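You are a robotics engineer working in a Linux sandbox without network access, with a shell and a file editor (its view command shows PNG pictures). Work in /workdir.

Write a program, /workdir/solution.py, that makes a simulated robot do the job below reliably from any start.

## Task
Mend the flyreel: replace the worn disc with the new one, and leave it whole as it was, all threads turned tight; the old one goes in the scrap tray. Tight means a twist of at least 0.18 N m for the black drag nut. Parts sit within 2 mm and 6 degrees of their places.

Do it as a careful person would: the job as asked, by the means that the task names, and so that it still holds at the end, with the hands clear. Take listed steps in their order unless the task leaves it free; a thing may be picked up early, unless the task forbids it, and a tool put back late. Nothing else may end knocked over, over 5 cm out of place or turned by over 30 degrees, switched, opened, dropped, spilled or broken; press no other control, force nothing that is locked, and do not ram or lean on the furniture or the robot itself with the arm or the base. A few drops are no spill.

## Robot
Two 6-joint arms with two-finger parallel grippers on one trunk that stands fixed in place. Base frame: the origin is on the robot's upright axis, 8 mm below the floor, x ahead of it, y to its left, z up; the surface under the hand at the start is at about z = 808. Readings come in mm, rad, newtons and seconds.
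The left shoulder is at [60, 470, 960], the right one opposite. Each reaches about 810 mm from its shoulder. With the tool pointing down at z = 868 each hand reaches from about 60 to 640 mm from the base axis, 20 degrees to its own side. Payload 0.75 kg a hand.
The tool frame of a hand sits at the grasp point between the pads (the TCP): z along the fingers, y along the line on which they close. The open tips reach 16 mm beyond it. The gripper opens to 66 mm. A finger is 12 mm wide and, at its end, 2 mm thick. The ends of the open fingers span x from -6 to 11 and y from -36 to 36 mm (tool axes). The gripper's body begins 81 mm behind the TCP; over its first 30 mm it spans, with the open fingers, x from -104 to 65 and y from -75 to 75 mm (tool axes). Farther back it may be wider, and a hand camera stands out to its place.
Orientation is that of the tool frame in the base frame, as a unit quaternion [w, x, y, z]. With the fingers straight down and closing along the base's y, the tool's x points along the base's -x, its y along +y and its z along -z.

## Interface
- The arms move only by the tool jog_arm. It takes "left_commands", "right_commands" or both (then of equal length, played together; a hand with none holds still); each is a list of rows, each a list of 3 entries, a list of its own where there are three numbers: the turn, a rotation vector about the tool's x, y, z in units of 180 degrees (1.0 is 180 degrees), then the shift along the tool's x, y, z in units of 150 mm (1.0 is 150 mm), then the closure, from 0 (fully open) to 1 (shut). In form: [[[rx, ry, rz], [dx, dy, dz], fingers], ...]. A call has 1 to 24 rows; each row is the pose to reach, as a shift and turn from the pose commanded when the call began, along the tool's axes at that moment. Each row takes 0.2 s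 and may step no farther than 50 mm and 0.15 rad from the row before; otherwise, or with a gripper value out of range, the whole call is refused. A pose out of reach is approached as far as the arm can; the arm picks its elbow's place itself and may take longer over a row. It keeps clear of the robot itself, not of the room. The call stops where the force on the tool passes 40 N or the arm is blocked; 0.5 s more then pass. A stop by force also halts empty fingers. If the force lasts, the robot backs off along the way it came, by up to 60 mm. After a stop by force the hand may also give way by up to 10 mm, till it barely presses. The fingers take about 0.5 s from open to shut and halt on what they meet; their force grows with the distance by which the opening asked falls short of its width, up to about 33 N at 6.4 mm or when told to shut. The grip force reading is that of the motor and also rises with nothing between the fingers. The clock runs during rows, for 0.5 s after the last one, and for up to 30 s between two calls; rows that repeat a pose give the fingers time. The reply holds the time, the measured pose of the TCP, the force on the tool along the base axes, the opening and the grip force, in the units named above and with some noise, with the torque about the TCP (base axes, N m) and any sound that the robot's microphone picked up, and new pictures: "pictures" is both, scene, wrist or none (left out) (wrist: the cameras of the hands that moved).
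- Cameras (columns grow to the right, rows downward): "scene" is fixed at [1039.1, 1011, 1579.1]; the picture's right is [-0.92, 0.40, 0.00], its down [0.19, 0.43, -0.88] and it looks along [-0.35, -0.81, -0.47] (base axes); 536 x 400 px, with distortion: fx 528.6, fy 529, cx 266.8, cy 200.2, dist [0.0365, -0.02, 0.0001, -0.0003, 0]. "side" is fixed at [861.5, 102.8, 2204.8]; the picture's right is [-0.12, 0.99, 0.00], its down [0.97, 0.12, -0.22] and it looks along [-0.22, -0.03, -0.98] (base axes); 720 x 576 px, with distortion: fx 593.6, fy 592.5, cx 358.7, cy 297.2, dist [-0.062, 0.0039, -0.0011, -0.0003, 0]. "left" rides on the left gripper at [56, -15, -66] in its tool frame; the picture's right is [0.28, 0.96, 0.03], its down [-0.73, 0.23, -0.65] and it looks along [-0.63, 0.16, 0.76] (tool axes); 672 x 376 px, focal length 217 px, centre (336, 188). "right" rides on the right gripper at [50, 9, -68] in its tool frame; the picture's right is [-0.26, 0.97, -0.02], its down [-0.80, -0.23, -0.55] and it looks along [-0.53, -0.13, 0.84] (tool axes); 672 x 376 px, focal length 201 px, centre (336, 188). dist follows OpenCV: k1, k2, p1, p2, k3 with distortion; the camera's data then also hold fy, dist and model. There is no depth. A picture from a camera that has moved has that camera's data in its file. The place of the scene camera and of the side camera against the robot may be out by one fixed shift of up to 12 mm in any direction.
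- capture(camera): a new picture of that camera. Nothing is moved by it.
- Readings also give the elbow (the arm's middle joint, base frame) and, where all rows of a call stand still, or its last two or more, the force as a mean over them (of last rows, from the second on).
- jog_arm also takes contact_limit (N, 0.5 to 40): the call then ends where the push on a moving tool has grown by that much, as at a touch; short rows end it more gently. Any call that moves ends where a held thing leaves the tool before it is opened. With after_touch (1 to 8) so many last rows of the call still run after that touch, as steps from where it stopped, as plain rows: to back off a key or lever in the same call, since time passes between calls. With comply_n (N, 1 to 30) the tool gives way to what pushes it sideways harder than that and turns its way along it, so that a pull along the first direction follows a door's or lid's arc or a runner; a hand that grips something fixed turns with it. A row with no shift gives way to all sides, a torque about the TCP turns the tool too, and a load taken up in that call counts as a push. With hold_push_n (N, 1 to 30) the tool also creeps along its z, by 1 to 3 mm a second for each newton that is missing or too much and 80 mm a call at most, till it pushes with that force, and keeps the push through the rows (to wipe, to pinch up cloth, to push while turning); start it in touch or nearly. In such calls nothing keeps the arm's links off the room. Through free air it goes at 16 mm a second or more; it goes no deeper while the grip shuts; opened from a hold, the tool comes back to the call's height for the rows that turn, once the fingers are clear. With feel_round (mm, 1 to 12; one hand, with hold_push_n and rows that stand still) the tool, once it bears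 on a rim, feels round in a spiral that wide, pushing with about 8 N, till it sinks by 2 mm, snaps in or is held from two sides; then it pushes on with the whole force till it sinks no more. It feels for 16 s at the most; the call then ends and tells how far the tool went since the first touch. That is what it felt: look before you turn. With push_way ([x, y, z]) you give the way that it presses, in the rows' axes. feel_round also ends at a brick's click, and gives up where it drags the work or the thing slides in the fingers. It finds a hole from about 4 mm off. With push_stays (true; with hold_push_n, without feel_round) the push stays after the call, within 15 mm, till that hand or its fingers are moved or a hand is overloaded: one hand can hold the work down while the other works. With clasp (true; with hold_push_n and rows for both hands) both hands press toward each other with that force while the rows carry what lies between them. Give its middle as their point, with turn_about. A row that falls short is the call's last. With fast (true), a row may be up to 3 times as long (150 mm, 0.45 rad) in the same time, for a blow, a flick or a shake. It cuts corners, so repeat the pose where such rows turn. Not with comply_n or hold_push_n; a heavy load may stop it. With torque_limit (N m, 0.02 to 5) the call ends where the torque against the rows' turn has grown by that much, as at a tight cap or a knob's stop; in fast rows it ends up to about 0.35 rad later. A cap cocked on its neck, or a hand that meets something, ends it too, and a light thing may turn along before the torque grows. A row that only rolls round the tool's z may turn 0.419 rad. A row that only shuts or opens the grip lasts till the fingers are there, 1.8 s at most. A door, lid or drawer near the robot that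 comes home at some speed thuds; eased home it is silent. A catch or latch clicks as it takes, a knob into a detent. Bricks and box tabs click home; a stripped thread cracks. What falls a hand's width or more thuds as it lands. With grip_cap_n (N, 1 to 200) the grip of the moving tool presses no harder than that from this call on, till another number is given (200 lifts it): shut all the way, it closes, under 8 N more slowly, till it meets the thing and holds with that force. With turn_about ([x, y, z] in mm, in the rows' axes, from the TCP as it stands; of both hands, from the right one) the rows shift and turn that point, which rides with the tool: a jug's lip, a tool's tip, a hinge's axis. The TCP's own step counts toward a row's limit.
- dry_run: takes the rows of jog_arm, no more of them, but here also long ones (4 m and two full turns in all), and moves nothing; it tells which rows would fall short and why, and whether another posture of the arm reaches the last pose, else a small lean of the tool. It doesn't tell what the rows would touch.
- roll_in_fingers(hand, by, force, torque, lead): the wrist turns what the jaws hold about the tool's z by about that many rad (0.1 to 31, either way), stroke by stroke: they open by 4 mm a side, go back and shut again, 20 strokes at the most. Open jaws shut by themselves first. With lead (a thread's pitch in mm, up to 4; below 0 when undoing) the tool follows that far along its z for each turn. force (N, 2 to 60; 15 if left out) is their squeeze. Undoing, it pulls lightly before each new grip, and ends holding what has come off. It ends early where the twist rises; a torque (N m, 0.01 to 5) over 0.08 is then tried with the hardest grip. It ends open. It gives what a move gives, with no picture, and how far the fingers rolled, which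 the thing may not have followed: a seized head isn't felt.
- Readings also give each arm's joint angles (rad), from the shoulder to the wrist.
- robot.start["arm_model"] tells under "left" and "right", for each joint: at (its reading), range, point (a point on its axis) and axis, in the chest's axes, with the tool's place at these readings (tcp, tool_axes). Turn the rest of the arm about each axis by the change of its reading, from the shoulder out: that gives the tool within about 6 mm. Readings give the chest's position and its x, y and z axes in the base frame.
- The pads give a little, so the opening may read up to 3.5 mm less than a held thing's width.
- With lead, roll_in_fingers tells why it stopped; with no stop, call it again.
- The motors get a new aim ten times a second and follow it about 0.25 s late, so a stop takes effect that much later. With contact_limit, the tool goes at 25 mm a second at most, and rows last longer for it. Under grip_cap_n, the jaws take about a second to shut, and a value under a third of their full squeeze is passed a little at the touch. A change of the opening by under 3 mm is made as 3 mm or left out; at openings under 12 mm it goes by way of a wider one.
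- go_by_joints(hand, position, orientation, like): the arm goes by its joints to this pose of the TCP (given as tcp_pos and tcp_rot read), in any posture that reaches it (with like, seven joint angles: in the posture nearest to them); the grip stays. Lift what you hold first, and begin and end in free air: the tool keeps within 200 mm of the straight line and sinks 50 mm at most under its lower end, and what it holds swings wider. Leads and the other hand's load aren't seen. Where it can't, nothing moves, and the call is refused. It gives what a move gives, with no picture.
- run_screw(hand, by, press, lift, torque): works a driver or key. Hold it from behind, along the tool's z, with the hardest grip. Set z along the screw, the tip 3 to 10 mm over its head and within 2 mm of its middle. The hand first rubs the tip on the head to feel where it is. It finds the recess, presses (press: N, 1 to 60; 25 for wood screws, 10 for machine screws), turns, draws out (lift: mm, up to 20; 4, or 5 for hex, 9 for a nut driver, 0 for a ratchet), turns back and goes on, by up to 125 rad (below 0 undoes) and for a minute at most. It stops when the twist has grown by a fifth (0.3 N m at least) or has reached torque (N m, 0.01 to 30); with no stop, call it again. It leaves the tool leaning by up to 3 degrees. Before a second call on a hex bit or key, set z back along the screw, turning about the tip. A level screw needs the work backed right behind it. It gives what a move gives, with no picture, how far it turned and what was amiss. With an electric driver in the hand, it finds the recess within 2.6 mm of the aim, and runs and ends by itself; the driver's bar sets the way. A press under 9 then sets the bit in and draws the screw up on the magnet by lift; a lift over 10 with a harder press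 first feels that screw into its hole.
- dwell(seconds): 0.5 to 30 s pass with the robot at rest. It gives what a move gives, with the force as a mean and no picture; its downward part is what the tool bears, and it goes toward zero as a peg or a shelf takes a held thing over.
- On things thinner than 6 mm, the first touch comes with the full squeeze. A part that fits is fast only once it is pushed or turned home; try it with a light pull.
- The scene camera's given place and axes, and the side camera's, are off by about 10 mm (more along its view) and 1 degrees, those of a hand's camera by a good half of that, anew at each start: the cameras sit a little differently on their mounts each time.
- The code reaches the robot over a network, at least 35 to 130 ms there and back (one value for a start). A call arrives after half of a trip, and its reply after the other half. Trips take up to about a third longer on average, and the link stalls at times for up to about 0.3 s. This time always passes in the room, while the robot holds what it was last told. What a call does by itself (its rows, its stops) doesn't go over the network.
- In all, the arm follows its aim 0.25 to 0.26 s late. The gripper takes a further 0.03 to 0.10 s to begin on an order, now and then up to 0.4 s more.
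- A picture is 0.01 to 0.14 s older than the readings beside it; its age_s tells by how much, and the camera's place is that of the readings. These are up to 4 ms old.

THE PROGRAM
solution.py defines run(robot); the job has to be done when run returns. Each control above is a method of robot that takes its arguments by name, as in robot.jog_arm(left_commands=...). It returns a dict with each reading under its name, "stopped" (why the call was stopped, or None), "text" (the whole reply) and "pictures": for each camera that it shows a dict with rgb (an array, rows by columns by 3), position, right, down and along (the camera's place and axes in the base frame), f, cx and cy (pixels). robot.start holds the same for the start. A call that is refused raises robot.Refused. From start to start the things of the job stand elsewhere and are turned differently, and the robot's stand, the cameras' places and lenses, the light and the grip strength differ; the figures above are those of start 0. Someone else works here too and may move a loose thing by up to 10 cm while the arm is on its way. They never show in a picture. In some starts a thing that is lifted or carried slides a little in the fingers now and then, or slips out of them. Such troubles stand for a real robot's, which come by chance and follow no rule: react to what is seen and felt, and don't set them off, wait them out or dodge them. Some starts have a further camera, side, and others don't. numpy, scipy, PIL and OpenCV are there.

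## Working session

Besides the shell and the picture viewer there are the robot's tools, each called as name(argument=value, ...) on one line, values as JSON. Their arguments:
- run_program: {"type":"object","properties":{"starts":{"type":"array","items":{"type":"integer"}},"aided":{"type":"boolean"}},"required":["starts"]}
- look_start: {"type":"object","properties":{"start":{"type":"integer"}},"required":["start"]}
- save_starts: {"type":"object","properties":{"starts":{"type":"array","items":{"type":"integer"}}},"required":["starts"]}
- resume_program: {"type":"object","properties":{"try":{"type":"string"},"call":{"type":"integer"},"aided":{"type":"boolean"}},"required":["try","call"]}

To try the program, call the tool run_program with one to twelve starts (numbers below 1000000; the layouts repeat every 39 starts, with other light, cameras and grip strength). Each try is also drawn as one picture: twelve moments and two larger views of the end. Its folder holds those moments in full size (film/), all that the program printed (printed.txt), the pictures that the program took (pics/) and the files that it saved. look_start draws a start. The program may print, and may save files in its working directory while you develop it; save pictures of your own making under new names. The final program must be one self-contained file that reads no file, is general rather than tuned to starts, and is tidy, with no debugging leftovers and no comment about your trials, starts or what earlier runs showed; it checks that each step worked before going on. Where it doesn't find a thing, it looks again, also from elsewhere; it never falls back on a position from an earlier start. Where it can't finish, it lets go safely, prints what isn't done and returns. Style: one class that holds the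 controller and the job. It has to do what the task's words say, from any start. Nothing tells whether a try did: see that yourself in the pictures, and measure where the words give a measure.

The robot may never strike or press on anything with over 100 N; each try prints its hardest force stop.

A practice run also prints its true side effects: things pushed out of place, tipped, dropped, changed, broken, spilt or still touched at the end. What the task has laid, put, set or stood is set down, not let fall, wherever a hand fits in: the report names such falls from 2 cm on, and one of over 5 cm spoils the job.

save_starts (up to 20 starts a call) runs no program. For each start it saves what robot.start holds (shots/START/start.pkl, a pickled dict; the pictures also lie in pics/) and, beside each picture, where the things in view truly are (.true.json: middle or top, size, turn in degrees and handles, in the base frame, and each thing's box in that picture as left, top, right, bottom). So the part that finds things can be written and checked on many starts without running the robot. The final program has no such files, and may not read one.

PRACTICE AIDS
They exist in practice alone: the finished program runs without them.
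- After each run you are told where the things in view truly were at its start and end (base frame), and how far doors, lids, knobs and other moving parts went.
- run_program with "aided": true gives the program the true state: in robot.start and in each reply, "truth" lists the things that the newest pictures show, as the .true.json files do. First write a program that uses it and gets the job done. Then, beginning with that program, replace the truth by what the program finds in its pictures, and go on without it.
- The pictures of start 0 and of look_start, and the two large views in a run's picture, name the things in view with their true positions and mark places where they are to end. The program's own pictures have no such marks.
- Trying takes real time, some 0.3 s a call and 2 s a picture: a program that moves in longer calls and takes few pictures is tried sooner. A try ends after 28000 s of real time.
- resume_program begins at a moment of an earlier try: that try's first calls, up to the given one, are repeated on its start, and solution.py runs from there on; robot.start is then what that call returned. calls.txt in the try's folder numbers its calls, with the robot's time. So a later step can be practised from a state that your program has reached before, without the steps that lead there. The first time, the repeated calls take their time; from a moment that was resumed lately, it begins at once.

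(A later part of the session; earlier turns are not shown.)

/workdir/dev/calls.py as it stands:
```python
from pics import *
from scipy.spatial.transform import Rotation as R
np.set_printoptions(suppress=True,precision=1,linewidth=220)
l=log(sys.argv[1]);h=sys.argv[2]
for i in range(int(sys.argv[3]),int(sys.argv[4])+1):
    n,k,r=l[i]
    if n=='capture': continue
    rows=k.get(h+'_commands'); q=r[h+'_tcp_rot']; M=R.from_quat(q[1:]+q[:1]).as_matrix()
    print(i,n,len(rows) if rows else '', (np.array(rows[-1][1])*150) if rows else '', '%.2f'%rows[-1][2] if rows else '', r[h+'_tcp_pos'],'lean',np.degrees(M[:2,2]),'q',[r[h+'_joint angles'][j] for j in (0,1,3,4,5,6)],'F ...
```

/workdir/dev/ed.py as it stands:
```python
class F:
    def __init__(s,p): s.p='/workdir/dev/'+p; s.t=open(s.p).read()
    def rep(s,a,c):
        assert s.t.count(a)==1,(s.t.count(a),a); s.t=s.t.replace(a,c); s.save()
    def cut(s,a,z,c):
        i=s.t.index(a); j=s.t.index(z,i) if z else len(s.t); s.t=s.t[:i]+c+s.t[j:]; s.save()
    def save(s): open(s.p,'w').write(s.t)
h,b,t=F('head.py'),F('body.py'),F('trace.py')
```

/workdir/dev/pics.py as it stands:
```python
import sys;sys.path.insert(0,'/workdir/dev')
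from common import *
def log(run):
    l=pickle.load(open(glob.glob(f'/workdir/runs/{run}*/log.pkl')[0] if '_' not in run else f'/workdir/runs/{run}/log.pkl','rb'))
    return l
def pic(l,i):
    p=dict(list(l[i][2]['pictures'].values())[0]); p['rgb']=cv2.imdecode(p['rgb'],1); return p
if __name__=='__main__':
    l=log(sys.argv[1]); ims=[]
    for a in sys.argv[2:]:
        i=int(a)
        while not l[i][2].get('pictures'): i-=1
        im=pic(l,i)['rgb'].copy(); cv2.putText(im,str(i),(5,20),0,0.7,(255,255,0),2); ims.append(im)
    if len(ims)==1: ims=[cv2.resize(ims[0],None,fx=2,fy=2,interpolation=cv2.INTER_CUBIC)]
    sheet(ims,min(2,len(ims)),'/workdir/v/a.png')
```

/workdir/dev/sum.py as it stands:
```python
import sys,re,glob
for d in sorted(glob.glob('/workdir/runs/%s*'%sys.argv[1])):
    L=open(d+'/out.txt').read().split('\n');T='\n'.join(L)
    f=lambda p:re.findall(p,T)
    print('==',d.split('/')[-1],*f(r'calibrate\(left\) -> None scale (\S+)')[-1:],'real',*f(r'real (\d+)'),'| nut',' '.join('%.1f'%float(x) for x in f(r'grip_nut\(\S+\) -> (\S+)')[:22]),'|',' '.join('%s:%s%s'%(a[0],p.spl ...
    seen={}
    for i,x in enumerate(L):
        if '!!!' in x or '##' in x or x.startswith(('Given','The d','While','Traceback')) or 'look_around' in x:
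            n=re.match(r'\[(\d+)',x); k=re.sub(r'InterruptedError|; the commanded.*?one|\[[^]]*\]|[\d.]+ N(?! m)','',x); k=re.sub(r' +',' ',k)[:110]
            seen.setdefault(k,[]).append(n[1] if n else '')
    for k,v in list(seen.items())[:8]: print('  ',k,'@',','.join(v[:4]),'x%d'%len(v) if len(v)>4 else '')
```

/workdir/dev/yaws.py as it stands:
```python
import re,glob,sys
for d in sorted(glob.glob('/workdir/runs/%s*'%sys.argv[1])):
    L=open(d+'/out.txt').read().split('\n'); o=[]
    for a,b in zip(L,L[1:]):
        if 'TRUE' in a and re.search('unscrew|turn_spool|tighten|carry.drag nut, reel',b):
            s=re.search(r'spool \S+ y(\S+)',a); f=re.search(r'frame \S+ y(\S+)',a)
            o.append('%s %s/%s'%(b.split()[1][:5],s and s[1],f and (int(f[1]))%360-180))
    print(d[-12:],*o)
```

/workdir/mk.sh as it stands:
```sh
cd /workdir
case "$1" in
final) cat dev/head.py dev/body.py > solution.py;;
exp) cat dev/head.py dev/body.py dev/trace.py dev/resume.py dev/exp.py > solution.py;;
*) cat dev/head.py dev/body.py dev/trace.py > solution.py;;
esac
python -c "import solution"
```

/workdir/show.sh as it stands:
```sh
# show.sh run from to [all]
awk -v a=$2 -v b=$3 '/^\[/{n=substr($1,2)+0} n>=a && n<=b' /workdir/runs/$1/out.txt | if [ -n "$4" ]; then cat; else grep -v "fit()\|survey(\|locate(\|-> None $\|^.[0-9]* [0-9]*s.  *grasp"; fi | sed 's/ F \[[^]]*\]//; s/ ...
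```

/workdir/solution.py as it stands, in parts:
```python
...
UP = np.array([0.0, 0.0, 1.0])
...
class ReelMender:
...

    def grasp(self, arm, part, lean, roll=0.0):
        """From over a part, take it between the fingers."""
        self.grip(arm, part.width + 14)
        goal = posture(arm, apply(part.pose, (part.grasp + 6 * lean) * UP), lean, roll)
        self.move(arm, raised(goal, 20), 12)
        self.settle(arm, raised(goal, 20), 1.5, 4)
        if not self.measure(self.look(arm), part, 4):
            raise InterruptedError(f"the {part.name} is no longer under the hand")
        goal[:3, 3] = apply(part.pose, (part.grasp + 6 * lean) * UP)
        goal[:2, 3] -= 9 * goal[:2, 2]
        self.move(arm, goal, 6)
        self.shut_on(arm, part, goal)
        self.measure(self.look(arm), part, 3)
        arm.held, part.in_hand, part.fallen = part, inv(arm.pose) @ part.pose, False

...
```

run_program(starts=[36,1001,1004,1007,1010,1013,1016,1019,1022,1025,1028,1038], aided=true)

```text
start 36: the program ran to its end; ended at 592 s after 485 calls; force stops 0; side effects: none; picture: runs/035_start36/film.png
truly, at the start (base frame, mm): new disc middle [533.0, -119.0, 813.0], turned 39.0 degrees; gold fly spool middle [482.0, 111.0, 842.0], turned 3.0 degrees; black drag nut middle [482.0, 111.0, 866.0], turned -30.0 degrees; scrap tray top [523.0, 255.0, 809.0], turned -92.0 degrees; fly reel frame middle [489.0, 112.0, 838.0], turned -177.0 degrees; scrap tray middle [523.0, 255.0, 816.0], turned -92.0 degrees; pliers middle [624.0, 207.0, 812.0], turned -108.0 degrees
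truly, at the end (base frame, mm): gold fly spool middle [482.0, 111.0, 842.0], turned 4.0 degrees; black drag nut middle [482.0, 111.0, 866.0], turned 64.0 degrees; worn disc middle [522.0, 262.0, 816.0], turned -161.0 degrees; scrap tray top [523.0, 255.0, 809.0], turned -92.0 degrees; scrap tray middle [523.0, 255.0, 816.0], turned -92.0 degrees
truly, parts that move: reel clicker button slides from 0 (shut) to 12 (open) mm: -0 at the start, -0 to -0 on the way, -0 at the end; power switch turns from 0 (shut) to 48 (open) degrees: -0 at the start, -0 to -0 on the way, -0 at the end; wing reel clamp turns from 0 (shut) to 90 (open) degrees: 0 at the start, 0 to 0 on the way, 0 at the end; reel spool turns from 0 (shut) to 360 (open) degrees: 0 at the start, 0 to 0 on the way, 0 at the end; star reel clamp turns from 0 (shut) to 90 (open) degrees: 0 at the start, 0 to 0 on the way, 0 at the end; driver trigger slides from 0 (shut) to 7 (open) mm: -0 at the start, -0 to -0 on the way, -0 at the end; drive motor slides from 0 (shut) to 30 (open) mm: 0 at the start, 0 to 0 on the way, 0 at the end

start 1001: the program ran to its end; ended at 527 s after 434 calls; force stops 0; side effects: none; picture: runs/035_start1001/film.png
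truly, at the start (base frame, mm): new disc middle [410.0, -132.0, 805.0], turned -154.0 degrees; gold fly spool middle [385.0, 18.0, 834.0], turned -4.0 degrees; black drag nut middle [385.0, 18.0, 859.0], turned 54.0 degrees; scrap tray top [424.0, 178.0, 801.0], turned -94.0 degrees; scrap tray middle [424.0, 178.0, 809.0], turned -94.0 degrees; fly reel frame middle [391.0, 17.0, 831.0], turned 176.0 degrees; pliers middle [557.0, 121.0, 806.0], turned -94.0 degrees; reel clicker button middle [650.0, -36.0, 1017.0], slid to -0.0 (shut 0.0, open 12.0); sponge middle [595.0, -121.0, 814.0]; marker pen middle [476.0, -347.0, 807.0], turned -144.0 degrees; reel spool middle [747.0, -37.0, 974.0], turned to 0.0 degrees (shut 0.0, open 360.0); big game fishing reel middle [764.0, -38.0, 974.0], turned -91.0 degrees; wing reel clamp middle [738.0, -122.0, 897.0], turned to 0.0 degrees (shut 0.0, open 90.0); star reel clamp middle [740.0, 53.0, 905.0], turned to 0.0 degrees (shut 0.0, open 90.0)
truly, at the end (base frame, mm): gold fly spool middle [385.0, 17.0, 834.0], turned -2.0 degrees; black drag nut middle [385.0, 17.0, 858.0], turned -88.0 degrees; worn disc middle [418.0, 179.0, 809.0], turned -168.0 degrees; scrap tray top [424.0, 178.0, 801.0], turned -94.0 degrees; marker pen middle [476.0, -347.0, 807.0], turned -144.0 degrees; scrap tray middle [424.0, 178.0, 809.0], turned -94.0 degrees; power switch middle [558.0, -527.0, 888.0], turned to -0.0 degrees (shut 0.0, open 48.0); take-up switch middle [557.0, -587.0, 888.0], turned to -0.0 degrees (shut 0.0, open 48.0)
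truly, parts that move: reel clicker button slides from 0 (shut) to 12 (open) mm: -0 at the start, -0 to -0 on the way, -0 at the end; reel spool turns from 0 (shut) to 360 (open) degrees: 0 at the start, 0 to 0 on the way, 0 at the end; wing reel clamp turns from 0 (shut) to 90 (open) degrees: 0 at the start, 0 to 0 on the way, 0 at the end; star reel clamp turns from 0 (shut) to 90 (open) degrees: 0 at the start, 0 to 0 on the way, 0 at the end; power switch turns from 0 (shut) to 48 (open) degrees: -0 at the start, -0 to -0 on the way, -0 at the end; take-up switch turns from 0 (shut) to 48 (open) degrees: -0 at the start, -0 to -0 on the way, -0 at the end; drive motor slides from 0 (shut) to 30 (open) mm: 0 at the start, 0 to 0 on the way, 0 at the end

start 1004: the program ran to its end; ended at 530 s after 450 calls; force stops 0; side effects: none; picture: runs/035_start1004/film.png
truly, at the start (base frame, mm): new disc middle [456.0, -101.0, 818.0], turned 75.0 degrees; gold fly spool middle [410.0, 78.0, 849.0], turned 5.0 degrees; black drag nut middle [410.0, 78.0, 876.0], turned 117.0 degrees; scrap tray top [435.0, 230.0, 813.0], turned -84.0 degrees; scrap tray middle [435.0, 230.0, 821.0], turned -84.0 degrees; fly reel frame middle [417.0, 78.0, 845.0], turned -175.0 degrees; pliers middle [578.0, 200.0, 817.0], turned -70.0 degrees; reel clicker button middle [682.0, 56.0, 1029.0], slid to -0.0 (shut 0.0, open 12.0); sponge middle [629.0, -29.0, 826.0]; star reel clamp middle [762.0, 154.0, 917.0], turned to 0.0 degrees (shut 0.0, open 90.0); reel spool middle [779.0, 65.0, 986.0], turned to 0.0 degrees (shut 0.0, open 360.0); big game fishing reel middle [795.0, 67.0, 985.0], turned -85.0 degrees; marker pen middle [576.0, -234.0, 818.0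], turned -66.0 degrees; black clamp disc middle [818.0, 260.0, 1021.0], turned -85.0 degrees
truly, at the end (base frame, mm): gold fly spool middle [410.0, 78.0, 849.0], turned 7.0 degrees; black drag nut middle [410.0, 78.0, 875.0], turned 177.0 degrees; worn disc middle [433.0, 233.0, 822.0], turned -158.0 degrees; scrap tray top [436.0, 230.0, 813.0], turned -84.0 degrees; scrap tray middle [436.0, 230.0, 821.0], turned -84.0 degrees
truly, parts that move: reel clicker button slides from 0 (shut) to 12 (open) mm: -0 at the start, -0 to -0 on the way, -0 at the end; star reel clamp turns from 0 (shut) to 90 (open) degrees: 0 at the start, 0 to 0 on the way, 0 at the end; reel spool turns from 0 (shut) to 360 (open) degrees: 0 at the start, 0 to 0 on the way, 0 at the end; wing reel clamp turns from 0 (shut) to 90 (open) degrees: 0 at the start, 0 to 0 on the way, 0 at the end; drive motor slides from 0 (shut) to 30 (open) mm: 0 at the start, 0 to 0 on the way, 0 at the end; power switch turns from 0 (shut) to 48 (open) degrees: -0 at the start, -0 to -0 on the way, -0 at the end; driver trigger slides from 0 (shut) to 7 (open) mm: -0 at the start, -0 to -0 on the way, -0 at the end

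start 1007: the program ran to its end; ended at 540 s after 474 calls; force stops 0; side effects: none; picture: runs/035_start1007/film.png
truly, at the start (base frame, mm): new disc middle [420.0, -217.0, 803.0], turned 72.0 degrees; gold fly spool middle [411.0, -57.0, 833.0], turned 4.0 degrees; black drag nut middle [411.0, -57.0, 859.0], turned 104.0 degrees; scrap tray top [371.0, 72.0, 799.0], turned -81.0 degrees; scrap tray middle [371.0, 72.0, 807.0], turned -81.0 degrees; fly reel frame middle [418.0, -56.0, 830.0], turned -176.0 degrees; pliers middle [590.0, 32.0, 802.0], turned -81.0 degrees; marker pen middle [525.0, -398.0, 804.0], turned -69.0 degrees; reel clicker button middle [682.0, -85.0, 1015.0], slid to -0.0 (shut 0.0, open 12.0); sponge middle [616.0, -132.0, 811.0]; star reel clamp middle [765.0, 12.0, 903.0], turned to 0.0 degrees (shut 0.0, open 90.0)
truly, at the end (base frame, mm): new disc middle [411.0, -56.0, 813.0], turned 85.0 degrees; gold fly spool middle [411.0, -56.0, 833.0], turned 3.0 degrees; black drag nut middle [411.0, -56.0, 858.0], turned 153.0 degrees; worn disc middle [371.0, 70.0, 807.0], turned -165.0 degrees; scrap tray top [371.0, 72.0, 799.0], turned -81.0 degrees; marker pen middle [525.0, -398.0, 804.0], turned -69.0 degrees; scrap tray middle [371.0, 72.0, 807.0], turned -81.0 degrees
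truly, parts that move: reel clicker button slides from 0 (shut) to 12 (open) mm: -0 at the start, -0 to -0 on the way, -0 at the end; star reel clamp turns from 0 (shut) to 90 (open) degrees: 0 at the start, 0 to 0 on the way, 0 at the end; reel spool turns from 0 (shut) to 360 (open) degrees: 0 at the start, 0 to 0 on the way, 0 at the end; wing reel clamp turns from 0 (shut) to 90 (open) degrees: 0 at the start, 0 to 0 on the way, 0 at the end; drive motor slides from 0 (shut) to 30 (open) mm: 0 at the start, 0 to 0 on the way, 0 at the end; driver trigger slides from 0 (shut) to 7 (open) mm: -0 at the start, -0 to -0 on the way, -0 at the end

start 1010: the program ran to its end; ended at 618 s after 530 calls; force stops 0; side effects: none; picture: runs/035_start1010/film.png
truly, at the start (base frame, mm): new disc middle [464.0, -198.0, 803.0], turned -118.0 degrees; gold fly spool middle [432.0, -32.0, 833.0], turned 7.0 degrees; black drag nut middle [432.0, -32.0, 860.0], turned -153.0 degrees; scrap tray top [351.0, 102.0, 798.0], turned -86.0 degrees; scrap tray middle [351.0, 102.0, 806.0], turned -86.0 degrees; fly reel frame middle [440.0, -31.0, 830.0], turned -173.0 degrees; pliers middle [593.0, 92.0, 802.0], turned -78.0 degrees; reel clicker button middle [705.0, -48.0, 1014.0], slid to -0.0 (shut 0.0, open 12.0); sponge middle [623.0, -144.0, 811.0]
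truly, at the end (base frame, mm): new disc middle [433.0, -30.0, 813.0], turned -104.0 degrees; gold fly spool middle [433.0, -30.0, 833.0], turned 4.0 degrees; black drag nut middle [433.0, -30.0, 859.0], turned 14.0 degrees; worn disc middle [349.0, 102.0, 807.0], turned -170.0 degrees; scrap tray top [351.0, 102.0, 798.0], turned -86.0 degrees; scrap tray middle [351.0, 102.0, 806.0], turned -86.0 degrees
truly, parts that move: reel clicker button slides from 0 (shut) to 12 (open) mm: -0 at the start, -0 to -0 on the way, -0 at the end; star reel clamp turns from 0 (shut) to 90 (open) degrees: 0 at the start, 0 to 0 on the way, 0 at the end; reel spool turns from 0 (shut) to 360 (open) degrees: 0 at the start, 0 to 0 on the way, 0 at the end; wing reel clamp turns from 0 (shut) to 90 (open) degrees: 0 at the start, 0 to 0 on the way, 0 at the end; drive motor slides from 0 (shut) to 30 (open) mm: 0 at the start, 0 to 0 on the way, 0 at the end; driver trigger slides from 0 (shut) to 7 (open) mm: -0 at the start, -0 to -0 on the way, -0 at the end

start 1013: the program ran to its end; ended at 531 s after 457 calls; force stops 0; side effects: none; picture: runs/035_start1013/film.png
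truly, at the start (base frame, mm): new disc middle [341.0, -192.0, 818.0], turned -169.0 degrees; gold fly spool middle [417.0, -10.0, 848.0], turned -5.0 degrees; black drag nut middle [417.0, -10.0, 874.0], turned 50.0 degrees; scrap tray top [374.0, 155.0, 813.0], turned -93.0 degrees; scrap tray middle [374.0, 155.0, 821.0], turned -93.0 degrees; fly reel frame middle [424.0, -11.0, 844.0], turned 175.0 degrees; pliers middle [584.0, 93.0, 817.0], turned -103.0 degrees; marker pen middle [480.0, -362.0, 819.0], turned -48.0 degrees; sponge middle [614.0, -80.0, 826.0]; reel clicker button middle [680.0, -80.0, 1029.0], slid to -0.0 (shut 0.0, open 12.0)
truly, at the end (base frame, mm): gold fly spool middle [418.0, -8.0, 848.0], turned -9.0 degrees; black drag nut middle [418.0, -8.0, 872.0], turned 1.0 degrees; worn disc middle [371.0, 157.0, 822.0], turned -176.0 degrees; scrap tray top [374.0, 155.0, 813.0], turned -93.0 degrees; marker pen middle [480.0, -362.0, 819.0], turned -48.0 degrees; scrap tray middle [374.0, 155.0, 821.0], turned -93.0 degrees; power switch middle [555.0, -564.0, 900.0], turned to -0.0 degrees (shut 0.0, open 48.0); take-up switch middle [550.0, -623.0, 900.0], turned to -0.0 degrees (shut 0.0, open 48.0)
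truly, parts that move: reel clicker button slides from 0 (shut) to 12 (open) mm: -0 at the start, -0 to -0 on the way, -0 at the end; power switch turns from 0 (shut) to 48 (open) degrees: -0 at the start, -0 to -0 on the way, -0 at the end; take-up switch turns from 0 (shut) to 48 (open) degrees: -0 at the start, -0 to -0 on the way, -0 at the end; star reel clamp turns from 0 (shut) to 90 (open) degrees: 0 at the start, 0 to 0 on the way, 0 at the end; reel spool turns from 0 (shut) to 360 (open) degrees: 0 at the start, 0 to 0 on the way, 0 at the end; wing reel clamp turns from 0 (shut) to 90 (open) degrees: 0 at the start, 0 to 0 on the way, 0 at the end; drive motor slides from 0 (shut) to 30 (open) mm: 0 at the start, 0 to 0 on the way, 0 at the end

start 1016: the program ran to its end; ended at 604 s after 517 calls; force stops 0; side effects: none; picture: runs/035_start1016/film.png
truly, at the start (base frame, mm): new disc middle [497.0, -141.0, 804.0], turned 103.0 degrees; gold fly spool middle [476.0, 91.0, 834.0], turned 2.0 degrees; black drag nut middle [476.0, 91.0, 861.0], turned -28.0 degrees; scrap tray top [432.0, 230.0, 799.0], turned -75.0 degrees; scrap tray middle [432.0, 230.0, 807.0], turned -75.0 degrees; fly reel frame middle [483.0, 91.0, 831.0], turned -178.0 degrees; sponge middle [662.0, -30.0, 814.0]; pliers middle [622.0, 211.0, 803.0], turned -93.0 degrees; marker pen middle [583.0, -285.0, 805.0], turned -30.0 degrees; reel clicker button middle [746.0, 51.0, 1015.0], slid to -0.0 (shut 0.0, open 12.0)
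truly, at the end (base frame, mm): gold fly spool middle [477.0, 92.0, 834.0], turned -1.0 degrees; black drag nut middle [477.0, 92.0, 859.0], turned 14.0 degrees; worn disc middle [427.0, 229.0, 808.0], turned -167.0 degrees; scrap tray top [432.0, 230.0, 799.0], turned -75.0 degrees; scrap tray middle [432.0, 230.0, 807.0], turned -75.0 degrees
truly, parts that move: reel clicker button slides from 0 (shut) to 12 (open) mm: -0 at the start, -0 to -0 on the way, -0 at the end; reel spool turns from 0 (shut) to 360 (open) degrees: 0 at the start, 0 to 0 on the way, 0 at the end; star reel clamp turns from 0 (shut) to 90 (open) degrees: 0 at the start, 0 to 0 on the way, 0 at the end; wing reel clamp turns from 0 (shut) to 90 (open) degrees: 0 at the start, 0 to 0 on the way, 0 at the end; drag preset knob turns from 0 (shut) to 240 (open) degrees: 120 at the start, 120 to 120 on the way, 120 at the end; power switch turns from 0 (shut) to 48 (open) degrees: -0 at the start, -0 to -0 on the way, -0 at the end; driver trigger slides from 0 (shut) to 7 (open) mm: -0 at the start, -0 to -0 on the way, -0 at the end; drive motor slides from 0 (shut) to 30 (open) mm: 0 at the start, 0 to 0 on the way, 0 at the end

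start 1019: the program ran to its end; ended at 538 s after 456 calls; force stops 0; side effects: none; picture: runs/035_start1019/film.png
truly, at the start (base frame, mm): new disc middle [338.0, -295.0, 800.0], turned -115.0 degrees; gold fly spool middle [404.0, -47.0, 830.0], turned 4.0 degrees; black drag nut middle [404.0, -47.0, 857.0], turned 72.0 degrees; scrap tray top [390.0, 108.0, 796.0], turned -84.0 degrees; scrap tray middle [390.0, 108.0, 803.0], turned -84.0 degrees; fly reel frame middle [411.0, -47.0, 827.0], turned -176.0 degrees; pliers middle [578.0, 57.0, 799.0], turned -68.0 degrees; reel clicker button middle [675.0, -77.0, 1011.0], slid to -0.0 (shut 0.0, open 12.0); sponge middle [598.0, -94.0, 809.0]; marker pen middle [516.0, -452.0, 801.0], turned -68.0 degrees; star reel clamp middle [758.0, 19.0, 900.0], turned to 0.0 degrees (shut 0.0, open 90.0)
truly, at the end (base frame, mm): gold fly spool middle [405.0, -45.0, 830.0], turned 0.0 degrees; black drag nut middle [405.0, -46.0, 855.0], turned 146.0 degrees; worn disc middle [389.0, 108.0, 804.0], turned -168.0 degrees; scrap tray top [390.0, 108.0, 796.0], turned -84.0 degrees; marker pen middle [516.0, -452.0, 801.0], turned -68.0 degrees; scrap tray middle [390.0, 108.0, 803.0], turned -84.0 degrees
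truly, parts that move: reel clicker button slides from 0 (shut) to 12 (open) mm: -0 at the start, -0 to -0 on the way, -0 at the end; star reel clamp turns from 0 (shut) to 90 (open) degrees: 0 at the start, 0 to 0 on the way, 0 at the end; reel spool turns from 0 (shut) to 360 (open) degrees: 0 at the start, 0 to 0 on the way, 0 at the end; wing reel clamp turns from 0 (shut) to 90 (open) degrees: 0 at the start, 0 to 0 on the way, 0 at the end; drive motor slides from 0 (shut) to 30 (open) mm: 0 at the start, 0 to 0 on the way, 0 at the end; power switch turns from 0 (shut) to 48 (open) degrees: -0 at the start, -0 to -0 on the way, -0 at the end; take-up switch turns from 0 (shut) to 48 (open) degrees: -0 at the start, -0 to -0 on the way, -0 at the end

start 1022: the program ran to its end; ended at 566 s after 461 calls; force stops 0; side effects: none; picture: runs/035_start1022/film.png
truly, at the start (base frame, mm): new disc middle [390.0, -308.0, 800.0], turned -130.0 degrees; gold fly spool middle [447.0, -121.0, 830.0], turned -6.0 degrees; black drag nut middle [447.0, -121.0, 856.0], turned 174.0 degrees; scrap tray top [458.0, 31.0, 795.0], turned -88.0 degrees; scrap tray middle [458.0, 31.0, 803.0], turned -88.0 degrees; fly reel frame middle [455.0, -122.0, 827.0], turned 174.0 degrees; pliers middle [601.0, -35.0, 798.0], turned -100.0 degrees; reel clicker button middle [709.0, -198.0, 1011.0], slid to -0.0 (shut 0.0, open 12.0); sponge middle [640.0, -247.0, 808.0]; marker pen middle [500.0, -548.0, 800.0], turned -118.0 degrees
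truly, at the end (base frame, mm): new disc middle [448.0, -120.0, 810.0], turned -115.0 degrees; gold fly spool middle [448.0, -120.0, 830.0], turned -10.0 degrees; black drag nut middle [448.0, -120.0, 856.0], turned -37.0 degrees; worn disc middle [458.0, 31.0, 803.0], turned -178.0 degrees; scrap tray top [458.0, 31.0, 795.0], turned -88.0 degrees; marker pen middle [500.0, -548.0, 800.0], turned -118.0 degrees; fly reel frame middle [456.0, -121.0, 827.0], turned 173.0 degrees
truly, parts that move: reel clicker button slides from 0 (shut) to 12 (open) mm: -0 at the start, -0 to -0 on the way, -0 at the end; reel spool turns from 0 (shut) to 360 (open) degrees: 0 at the start, 0 to 0 on the way, 0 at the end; star reel clamp turns from 0 (shut) to 90 (open) degrees: 0 at the start, 0 to 0 on the way, 0 at the end; wing reel clamp turns from 0 (shut) to 90 (open) degrees: 0 at the start, 0 to 0 on the way, 0 at the end; drive motor slides from 0 (shut) to 30 (open) mm: 0 at the start, 0 to 0 on the way, 0 at the end; power switch turns from 0 (shut) to 48 (open) degrees: -0 at the start, -0 to -0 on the way, -0 at the end; driver trigger slides from 0 (shut) to 7 (open) mm: -0 at the start, -0 to -0 on the way, -0 at the end

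start 1025: the program ran to its end; ended at 554 s after 490 calls; force stops 0; side effects: none; picture: runs/035_start1025/film.png
truly, at the start (base frame, mm): new disc middle [395.0, -181.0, 805.0], turned 76.0 degrees; gold fly spool middle [430.0, -19.0, 835.0], turned 5.0 degrees; black drag nut middle [430.0, -19.0, 861.0], turned -28.0 degrees; scrap tray top [368.0, 126.0, 801.0], turned -58.0 degrees; scrap tray middle [368.0, 126.0, 808.0], turned -58.0 degrees; fly reel frame middle [437.0, -18.0, 832.0], turned -175.0 degrees; pliers middle [590.0, 125.0, 804.0], turned -102.0 degrees; marker pen middle [562.0, -380.0, 806.0], turned -70.0 degrees; reel clicker button middle [701.0, -45.0, 1016.0], slid to -0.0 (shut 0.0, open 12.0); sponge middle [617.0, -66.0, 815.0]
truly, at the end (base frame, mm): new disc middle [431.0, -17.0, 815.0], turned 84.0 degrees; gold fly spool middle [431.0, -17.0, 835.0], turned 2.0 degrees; black drag nut middle [431.0, -18.0, 861.0], turned 103.0 degrees; worn disc middle [366.0, 126.0, 809.0], turned -170.0 degrees; scrap tray top [368.0, 126.0, 801.0], turned -58.0 degrees; scrap tray middle [368.0, 126.0, 808.0], turned -58.0 degrees; marker pen middle [562.0, -380.0, 806.0], turned -70.0 degrees
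truly, parts that move: reel clicker button slides from 0 (shut) to 12 (open) mm: -0 at the start, -0 to -0 on the way, -0 at the end; star reel clamp turns from 0 (shut) to 90 (open) degrees: 0 at the start, 0 to 0 on the way, 0 at the end; reel spool turns from 0 (shut) to 360 (open) degrees: 0 at the start, 0 to 0 on the way, 0 at the end; wing reel clamp turns from 0 (shut) to 90 (open) degrees: 0 at the start, 0 to 0 on the way, 0 at the end; drive motor slides from 0 (shut) to 30 (open) mm: 0 at the start, 0 to 0 on the way, 0 at the end; power switch turns from 0 (shut) to 48 (open) degrees: -0 at the start, -0 to -0 on the way, -0 at the end

start 1028: the program ran to its end; ended at 638 s after 574 calls; force stops 0; side effects: none; picture: runs/035_start1028/film.png
truly, at the start (base frame, mm): new disc middle [379.0, -188.0, 817.0], turned 168.0 degrees; gold fly spool middle [427.0, -11.0, 847.0], turned 10.0 degrees; black drag nut middle [427.0, -11.0, 871.0], turned -11.0 degrees; scrap tray top [396.0, 120.0, 813.0], turned -73.0 degrees; scrap tray middle [396.0, 120.0, 821.0], turned -73.0 degrees; fly reel frame middle [434.0, -10.0, 843.0], turned -170.0 degrees; pliers middle [562.0, 134.0, 817.0], turned -96.0 degrees; marker pen middle [556.0, -362.0, 819.0], turned -126.0 degrees; sponge middle [636.0, -103.0, 826.0]; reel clicker button middle [704.0, -28.0, 1029.0], slid to -0.0 (shut 0.0, open 12.0)
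truly, at the end (base frame, mm): new disc middle [427.0, -10.0, 827.0], turned 173.0 degrees; gold fly spool middle [428.0, -10.0, 846.0], turned 7.0 degrees; black drag nut middle [428.0, -10.0, 871.0], turned -46.0 degrees; worn disc middle [393.0, 122.0, 821.0], turned -164.0 degrees; scrap tray top [396.0, 120.0, 813.0], turned -73.0 degrees; scrap tray middle [396.0, 120.0, 821.0], turned -73.0 degrees; marker pen middle [556.0, -362.0, 819.0], turned -126.0 degrees
truly, parts that move: reel clicker button slides from 0 (shut) to 12 (open) mm: -0 at the start, -0 to -0 on the way, -0 at the end; star reel clamp turns from 0 (shut) to 90 (open) degrees: 0 at the start, 0 to 0 on the way, 0 at the end; reel spool turns from 0 (shut) to 360 (open) degrees: 0 at the start, 0 to 0 on the way, 0 at the end; wing reel clamp turns from 0 (shut) to 90 (open) degrees: 0 at the start, 0 to 0 on the way, 0 at the end; drive motor slides from 0 (shut) to 30 (open) mm: 0 at the start, 0 to 0 on the way, 0 at the end

start 1038: the program ran to its end; ended at 604 s after 506 calls; force stops 0; side effects: none; picture: runs/035_start1038/film.png
truly, at the start (base frame, mm): new disc middle [436.0, -179.0, 809.0], turned 41.0 degrees; gold fly spool middle [429.0, 11.0, 839.0], turned 7.0 degrees; black drag nut middle [429.0, 11.0, 865.0], turned -116.0 degrees; scrap tray top [402.0, 146.0, 805.0], turned -82.0 degrees; scrap tray middle [402.0, 146.0, 813.0], turned -82.0 degrees; fly reel frame middle [436.0, 12.0, 836.0], turned -173.0 degrees; pliers middle [563.0, 124.0, 809.0], turned -91.0 degrees; sponge middle [641.0, -79.0, 817.0]; marker pen middle [579.0, -405.0, 810.0], turned -85.0 degrees; reel clicker button middle [701.0, -4.0, 1020.0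], slid to -0.0 (shut 0.0, open 12.0); driver battery middle [738.0, -320.0, 832.0], turned -88.0 degrees
truly, at the end (base frame, mm): gold fly spool middle [430.0, 10.0, 839.0], turned 9.0 degrees; black drag nut middle [430.0, 10.0, 864.0], turned -106.0 degrees; worn disc middle [398.0, 146.0, 813.0], turned -165.0 degrees; scrap tray top [402.0, 146.0, 805.0], turned -82.0 degrees; scrap tray middle [402.0, 146.0, 813.0], turned -82.0 degrees; marker pen middle [579.0, -405.0, 810.0], turned -85.0 degrees
truly, parts that move: reel clicker button slides from 0 (shut) to 12 (open) mm: -0 at the start, -0 to -0 on the way, -0 at the end; star reel clamp turns from 0 (shut) to 90 (open) degrees: 0 at the start, 0 to 0 on the way, 0 at the end; reel spool turns from 0 (shut) to 360 (open) degrees: 0 at the start, 0 to 0 on the way, 0 at the end; wing reel clamp turns from 0 (shut) to 90 (open) degrees: 0 at the start, 0 to 0 on the way, 0 at the end; power switch turns from 0 (shut) to 48 (open) degrees: -0 at the start, -0 to -0 on the way, -0 at the end; driver trigger slides from 0 (shut) to 7 (open) mm: -0 at the start, -0 to -0 on the way, -0 at the end
```

```bash
cd /workdir; cp dev/body.py dev/body_035.py; cp dev/head.py dev/head_035.py; python dev/sum.py 035 | cut -c1-230; cd dev; python yaws.py 035
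```

```text
== 035_start1001 0.972 real 625 | nut 48.1 49.0 49.6 50.4 51.2 52.2 51.9 52.6 51.8 50.7 50.2 49.1 48.3 47.8 | l:spool.06 l:worn.03 r:new.23 l:spool.06 l:nut
   The drag nut is tight: 0.32 N m. @  
== 035_start1004 1.045 real 595 | nut 49.2 50.3 51.2 52.0 52.6 53.6 54.4 53.5 52.8 51.9 51.1 50.2 49.3 48.6 | l:spool l:worn r:new l:new l:spool l:nut
   The drag nut is tight: 0.27 N m. @  
== 035_start1007 1.014 real 620 | nut 48.2 49.4 50.1 50.7 51.4 52.4 52.8 53.2 52.2 51.1 50.3 49.6 48.7 47.9 | r:spool r:worn.25 r:new r:spool r:nut
    grasp(right, drag nut, 0.00) !!! ('the drag nut is no longer under the hand') @ 313 
    look_around(right, ) @ 323 
   The drag nut is tight: 0.25 N m. @  
== 035_start1010 1.032 real 681 | nut 48.9 49.5 50.4 51.4 52.5 53.2 54.1 55.2 54.2 53.4 52.5 51.7 51.1 50.2 49.6 48.6 47.9 | r:spool.20 l:worn.25 l:worn.25 r:new.17 r:spool.20 r:nut
    draw_off(left) !!! ('the worn disc slipped out of the fingers') @ 250 
   The drag nut is tight: 0.25 N m. @  
== 035_start1013 1.002 real 582 | nut 49.5 50.1 51.0 51.9 52.4 52.5 51.7 50.7 50.0 49.2 48.3 | r:spool.22 l:worn.25 r:new.18 r:spool.22 r:nut.01
   The drag nut is tight: 0.28 N m. @  
== 035_start1016 1.028 real 667 | nut 49.0 49.7 50.8 51.7 52.5 53.3 52.9 53.5 52.5 51.7 51.0 49.8 49.0 48.1 47.9 | l:spool.10 l:worn.07 r:new.09 l:new.07 l:new.07 l:spool.10 l:nut
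    ## jog_arm stopped in row 5 (left hand): the held thing left the tool  @ 295 
    thread_on(left) !!! ('the new disc slipped out of the fingers') @ 295 
   The drag nut is tight: 0.33 N m. @  
== 035_start1019 1.014 real 616 | nut 49.1 50.1 50.7 51.8 52.6 53.4 53.8 53.0 52.2 51.2 50.7 49.6 48.5 47.9 | r:spool.02 l:worn.25 r:new r:spool.03 r:nut
   The drag nut is tight: 0.26 N m. @  
== 035_start1022 1.043 real 657 | nut 47.7 48.5 49.2 50.1 51.0 51.8 52.8 53.5 53.5 52.6 51.7 51.0 50.3 49.3 48.4 47.5 | r:spool r:worn.32 r:new r:spool r:nut
   The drag nut is tight: 0.27 N m. @  
== 035_start1025 1.033 real 625 | nut 48.0 49.0 49.9 50.7 51.6 52.5 53.0 53.1 52.0 51.1 50.5 49.3 48.4 47.7 | r:spool.23 l:worn.25 r:new.19 r:spool.23 r:nut.02
   The drag nut is tight: 0.29 N m. @  
== 035_start1028 0.964 real 698 | nut 48.1 48.9 49.7 50.6 51.5 52.3 53.1 54.2 54.1 53.3 52.2 51.5 50.6 49.8 48.9 48.2 | r:spool.25 l:worn.25 r:new.21 r:spool.24 r:spool.07 r:nut.04
   The drag nut is tight: 0.26 N m. @  
== 035_start1038 1.009 real 678 | nut 48.3 49.5 50.1 50.8 51.6 51.7 51.8 51.2 50.1 49.6 48.5 47.8 | l:spool.25 l:worn.21 l:worn.20 l:worn.20 r:new.25 l:spool.25 l:nut.04
    draw_off(left) !!! ('the worn disc slipped out of the fingers') @ 221,246 
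   The drag nut is tight: 0.26 N m. @  
== 035_start36 0.986 real 652 | nut 47.8 48.6 49.4 50.1 51.0 52.0 52.2 52.9 51.7 51.1 50.3 49.4 48.5 47.9 | l:spool.05 l:worn.01 r:new.20 l:new.31 l:spool.05 l:nut
    look_around(left, ) @ 266 
   The drag nut is tight: 0.29 N m. @  
35_start1001 unscr -2/-3 turn_ -2/-4 carry -1/-3 tight -2/-4
35_start1004 unscr 5/5 turn_ 7/5 carry 8/6 tight 7/5
35_start1007 unscr 4/4 turn_ 4/4 carry 4/4 carry 5/4 tight 3/3
35_start1010 unscr 7/7 turn_ 7/7 carry 7/8 tight 4/5
35_start1013 unscr -4/-4 turn_ -6/-5 carry -6/-4 tight -9/-7
35_start1016 unscr 2/2 turn_ 2/3 carry 3/3 tight -1/0
35_start1019 unscr 5/5 turn_ 4/5 carry 3/4 tight 0/2
35_start1022 unscr -6/-7 turn_ -8/-6 carry -8/-6 tight -10/-7
35_start1025 unscr 4/4 turn_ 4/5 carry 3/5 tight 2/3
35_start1028 unscr 12/12 turn_ 11/10 carry 12/11 tight 7/6
35_start1038 unscr 9/9 turn_ 8/7 carry 10/8 tight 9/7
/035_start36 unscr 5/4 turn_ 5/3 carry 5/3 tight 4/2
```

```bash
cd /workdir; sh show.sh 035_start1038 208 275 all | cut -c1-170 | grep -v "fit()\|locate"; python dev/calls.py 035_start1038 left 214 222 | cut -c1-200; python dev/calls.py 035_start1038 left 240 247 | cut -c1-200;  python dev/calls.py 035_start1010 left 244 251 | cut -c1-200
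```

```text
[209 280s] grasp(left, worn disc, 0.21)
[217] grasp(left, worn disc, 0.21) -> None w 19.8 in hand [ 3.7 -0. 23.7]
[221] draw_off(left) !!! ('the worn disc slipped out of the fingers')
 TRUE new 436,-179,809 y41 t0; spool 312,-3,824 y-1 t0; nut 300,84,810 y-129 t0; worn 428,13,823 y-176 t0; frame 435,14,839 y-174 t0; tray 402,146,813 y-82 t0
Trouble: the worn disc slipped out of the fingers
[222 292s] empty_hand()
 TRUE new 436,-179,809 y41 t0; spool 312,-3,824 y-1 t0; nut 300,84,810 y-129 t0; worn 428,13,819 y-177 t0; frame 435,13,836 y-175 t0; tray 402,146,813 y-82 t0
[224] empty_hand() -> None 
[230 299s] carry(worn disc, tray)
[234 303s] grasp(left, worn disc, 0.20)
[242] grasp(left, worn disc, 0.20) -> None w 19.8 in hand [ 2.3 0.4 21.6]
[246] draw_off(left) !!! ('the worn disc slipped out of the fingers')
 TRUE new 436,-179,809 y41 t0; spool 312,-3,824 y-1 t0; nut 300,84,810 y-129 t0; worn 428,11,819 y-172 t0; frame 435,12,836 y-173 t0; tray 402,146,813 y-82 t0
Trouble: the worn disc slipped out of the fingers
[247 314s] empty_hand()
 TRUE new 436,-179,809 y41 t0; spool 312,-3,824 y-1 t0; nut 300,84,810 y-129 t0; worn 428,11,819 y-172 t0; frame 435,12,836 y-173 t0; tray 402,146,813 y-82 t0
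[247] empty_hand() -> None 
[254 322s] carry(worn disc, tray)
[258 325s] grasp(left, worn disc, 0.20)
[267] grasp(left, worn disc, 0.20) -> None w 19.8 in hand [ 2.9 0. 22.1]
[272] draw_off(left) -> None at [432.2 11.8 890.5] w 19.8
[272 339s] lay_in_tray(left)
[275] check_hold(left) -> . [ 2.5 0.8 22.9] [-10.2 -2.4]
 tray share 0.96 seen 0.46 [402. 146. 802.5] tilt 0.0
[275 342s] set_down(left, [402. 146. 806.5])
214 jog_arm 1 [-3.4 -2.8 -7.5] 0.48 [431.2, 17.8, 833.3] lean [ 6.6 -9.4] q [0.878, 0.819, 1.066, 0.017, 1.058, -0.028] F [5.8, -8.0, 0.0] Tz 0.01 w 34.0
215 jog_arm 1 [-2.8  1.3 -2.5] 0.48 [431.2, 17.8, 833.1] lean [ 6.6 -9.4] q [0.878, 0.819, 1.066, 0.017, 1.056, -0.028] F [-3.8, 6.0, -1.3] Tz -0.01 w 34.0
216 jog_arm 1 [0. 0. 0.] 1.00 [431.1, 17.8, 833.1] lean [ 6.6 -9.4] q [0.878, 0.819, 1.066, 0.017, 1.056, -0.028] F [-3.1, 4.7, 0.5] Tz 0.0 w 19.8
218 jog_arm 3 [ -7.7  -2.7 -20.1] 1.00 [430.6, 16.6, 842.3] lean [ 6.3 -8.6] q [0.881, 0.819, 1.033, 0.012, 1.101, -0.024] F [0.8, -2.0, -5.9] Tz 0.05 w 19.8
219 jog_arm 3 [-1.6  0.5 -9.3] 1.00 [429.7, 15.8, 851.8] lean [ 6.2 -8.8] q [0.881, 0.808, 1.019, 0.017, 1.127, -0.024] F [4.9, -4.7, -6.0] Tz -0.04 w 19.8
220 jog_arm 3 [-1.7  2.2 -9.6] 1.00 [430.4, 16.7, 864.5] lean [ 6.  -8.8] q [0.88, 0.796, 1.0, 0.017, 1.161, -0.028] F [-0.8, 1.5, -5.7] Tz 0.0 w 19.8
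221 jog_arm 3 [ -2.6  -1.7 -12.1] 1.00 [430.3, 17.3, 869.4] lean [ 5.9 -8.3] q [0.88, 0.796, 0.981, 0.016, 1.189, -0.028] F [1.7, -3.0, -8.1] Tz -0.06 w 6.6
240 jog_arm 1 [-1.4 -1.3 -0.8] 0.48 [428.2, 18.9, 831.1] lean [ 6.  -8.7] q [0.881, 0.822, 1.063, 0.017, 1.072, -0.026] F [-0.6, -0.1, -0.8] Tz 0.01 w 34.0
241 jog_arm 1 [0. 0. 0.] 1.00 [428.3, 18.9, 831.3] lean [ 6.  -8.7] q [0.881, 0.822, 1.063, 0.017, 1.072, -0.026] F [-0.3, 0.9, -0.3] Tz 0.01 w 19.8
243 jog_arm 3 [ -9.4  -1.6 -20.1] 1.00 [429.1, 17.8, 839.5] lean [ 5.9 -8.5] q [0.881, 0.82, 1.037, 0.017, 1.103, -0.026] F [1.9, -1.4, -6.1] Tz -0.01 w 19.8
244 jog_arm 3 [-1.5 -0.1 -8.5] 1.00 [429.3, 17.1, 849.1] lean [ 5.9 -8. ] q [0.883, 0.817, 1.009, 0.012, 1.141, -0.021] F [1.5, -0.7, -6.3] Tz 0.01 w 19.8
245 jog_arm 3 [-2.1  0.6 -9.6] 1.00 [429.2, 17.1, 858.6] lean [ 5.9 -8. ] q [0.883, 0.806, 0.997, 0.01, 1.164, -0.021] F [1.4, -1.8, -7.3] Tz -0.01 w 19.8
246 jog_arm 3 [-2.1 -0.2 -9.6] 1.00 [429.3, 16.0, 869.0] lean [ 5.9 -8.6] q [0.883, 0.792, 0.99, 0.016, 1.176, -0.03] F [2.2, -4.1, -6.6] Tz -0.02 w 4.6
244 jog_arm 1 [-2.2 -0.  -1. ] 0.48 [431.6, -28.4, 829.7] lean [  7.1 -12.9] q [0.918, 0.944, 0.843, 0.042, 1.098, -0.012] F [-4.1, 6.6, -0.7] Tz -0.02 w 35.0
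245 jog_arm 1 [0. 0. 0.] 1.00 [431.8, -28.3, 829.7] lean [  7.1 -12.9] q [0.918, 0.944, 0.843, 0.042, 1.098, -0.012] F [-5.0, 6.8, -0.4] Tz 0.02 w 20.2
247 jog_arm 3 [-2.  -2.7 -4.2] 1.00 [432.3, -30.5, 838.4] lean [  7.  -12.5] q [0.92, 0.956, 0.791, 0.038, 1.147, -0.007] F [-12.5, 16.1, -1.4] Tz -0.01 w 20.2
248 jog_arm 3 [ -9.7  -0.5 -25. ] 1.00 [431.7, -30.3, 844.9] lean [  6.7 -12.2] q [0.92, 0.953, 0.775, 0.038, 1.171, -0.007] F [0.3, -1.7, -6.2] Tz -0.04 w 20.2
249 jog_arm 3 [-2.  -0.5 -7. ] 1.00 [431.8, -31.0, 852.8] lean [  6.9 -12.5] q [0.92, 0.944, 0.764, 0.038, 1.187, -0.005] F [4.1, -4.9, -5.6] Tz -0.01 w 21.1
250 jog_arm 3 [-2.2 -0.5 -8.2] 1.00 [432.1, -31.1, 859.6] lean [  6.8 -12.4] q [0.92, 0.941, 0.75, 0.038, 1.204, -0.003] F [9.7, -12.1, -6.5] Tz -0.02 w 6.8
```

```bash
cd /workdir/dev; python - <<'E'
from ed import *
b.rep("def grasp(self, arm, part, lean, roll=0.0):","def grasp(self, arm, part, lean):")
b.rep("(part.grasp + 6 * lean) * UP), lean, roll)","(part.grasp + 6 * lean) * UP), lean)")
E
cd ..; sh mk.sh final; wc solution.py; awk 'length>120{print FILENAME":"FNR": "length}' solution.py | wc -l; python -m pyflakes solution.py 2>&1 | head; awk 'length>120{print FNR": "$0}' solution.py; sh show.sh 035_start1007 300 335 all | cut -c1-170; sh show.sh 035_start1016 290 300 | grep TRUE | cut -c1-60
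```

```text
 1210  7265 60505 solution.py
17
python3.13: No module named pyflakes
338:     score = -sum(cv2.filter2D(grain[..., k], -1, rings * wave(angle) / rings.sum()) for k, wave in enumerate((np.cos, np.sin)))
406:         self.parts = [Bag(name=name, pose=None, fallen=False) for name in ("reel", "spool", "drag nut", "worn disc", "new disc")]
417:                    sag=np.array([0, 0, -2.5, 0.005 * side, 0.004, 0]),  # from the commanded pose to the middle of the play
424:         sizes = [(housing_shape, 49, SPINDLE, 7, 30, 0, 0, 11, (49,)), (spool_shape, 45.5, 46, 30.4, 45, 9, 13, 27.7, (45.3,)),
427:             part.radius, part.height, part.width, part.grasp, part.seat, part.bore, part.ring_height = scale * np.array(lengths)
490:         end = inverse(arm, goal, np.r_[start[0] + swing, start[1:5], wrap(bearing(-goal[:, 0]) - heading) * self.spin(arm)])
600:         arm.red_level = np.percentile(np.concatenate([redness(view.lab)[view.clear > 0] for view in arm.views]), 80) + 11
607:         found = refine(view, start, form, [across, across, height, lean, lean, 0.2], frame(expected[:3, 3], start[:3, :3]))
614:         places = pixels(view, np.array([apply(inv(view.pose) @ p, self.scale * circle(2, 35, 6, 37.6)[:, :3]) for p in poses]))
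622:         others = [other.pose for other in self.parts if other is not part and other.pose is not None and other.width == part.width]
626:                 found = self.fit(view, part.form, frame([*place, height]), 6, 10 if part is self.spool else 1, 0.03, turns)
665:             poses = [posture(arm, flange, lean + more, roll * arm.side) @ frame([-8, -side * arm.side, -back - 60 * more])
675:                 arm.sightings.append((view.joints, found.relative, weights(found.information, np.repeat([0.3, 0.003], 3))))
698:                     seen = forward(arm, joints + arm.offset)[0] @ arm.mount @ frame(relative[:3, 3] * self.scale, relative[:3, :3])
805:         leans = np.array([self.lean_for(arm, part, ends) + 1e-4 * norm(ends - arm.shoulder[:2], axis=1) - 0.06 for arm in self.arms])
837:                 left, total = np.minimum(left, norm(MAP - MAP[cell], axis=2) - max(other.radius, 25)), total + merit[cell]
888:             slid = self.fit(view, part.form, arm.pose @ part.in_hand, 7, 8, 0.1, np.outer(np.arange(-4, 5) * 0.08, part.in_hand[1, :3]))
[302] fit() -> share 0.94 seen 0.98 [414.3 -57.6 810.6] tilt 0.3 
[302 360s] turn_spool()
[302 360s] locate(right, spool)
[304] fit() -> share 0.95 seen 0.97 [414.2 -57.8 810.4] tilt 0.4 
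 TRUE new 411,-57,813 y87 t0; spool 411,-57,833 y4 t0; nut 303,-63,804 y72 t0; worn 371,70,807 y-165 t0; frame 418,-57,830 y-176 t0; tray 371,72,807 y-81 t0
[304] turn_spool() -> None 
[305 361s] carry(drag nut, reel)
[307] fit() -> share 0.94 seen 0.99 [414.4 -57.1 810.3] tilt 0.4 
[307] sight_reel(.) -> None [ 0.7 0.5 -0.1] tcp 904.7 tilt 0.4
[307 362s] locate(right, drag nut)
[310] fit() -> share 1.00 seen 1.00 [304.9 -62.5 796.1] tilt 0.0 
[310 365s] grasp(right, drag nut, 0.00)
[313] fit() -> share 0.10 seen 1.00 [303.4 -62.2 796.1] tilt 0.0 
[313] grasp(right, drag nut, 0.00) !!! ('the drag nut is no longer under the hand')
 TRUE new 411,-57,813 y87 t0; spool 411,-57,833 y4 t0; nut 275,-16,804 y72 t0; worn 371,70,807 y-165 t0; frame 418,-57,830 y-176 t0; tray 371,72,807 y-81 t0
Trouble: the drag nut is no longer under the hand
[314 367s] empty_hand()
 TRUE new 411,-57,813 y87 t0; spool 411,-57,833 y4 t0; nut 275,-16,804 y72 t0; worn 371,70,807 y-165 t0; frame 418,-57,830 y-176 t0; tray 371,72,807 y-81 t0
[314] empty_hand() -> None 
[315 367s] carry(drag nut, reel)
[319] fit() -> share 0.95 seen 0.97 [414. -57.6 810.5] tilt 0.3 
[319] sight_reel(.) -> None [ 0.2 -0. 0.1] tcp 906.5 tilt 0.3
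[319 372s] locate(right, drag nut)
[323] fit() -> share 0.10 seen 1.00 [317.1 -64.3 796.1] tilt 0.0 
[323 376s] look_around(right, [304.9 -62.5 796.1])
[330] scan(.., drag nut, 795.27, 796.12) -> [278.3 -16.1 795.2] 
 TRUE new 411,-57,813 y87 t0; spool 411,-57,833 y4 t0; nut 275,-16,804 y72 t0; worn 371,70,807 y-165 t0; frame 418,-57,830 y-176 t0; tray 371,72,807 y-81 t0
[330] carry(drag nut, reel) -> None 
[331 384s] carry(drag nut, reel)
[333] fit() -> share 0.94 seen 0.97 [413.8 -57.4 810.7] tilt 0.6 
[333] sight_reel(.) -> None [0. 0.2 0.4] tcp 905.9 tilt 0.6
[333 386s] locate(right, drag nut)
 TRUE new 371,12,804 y122 t0; spool 359,109,819 y-6 t0; nut 
 TRUE new 371,12,804 y122 t0; spool 359,109,819 y-6 t0; nut 
```

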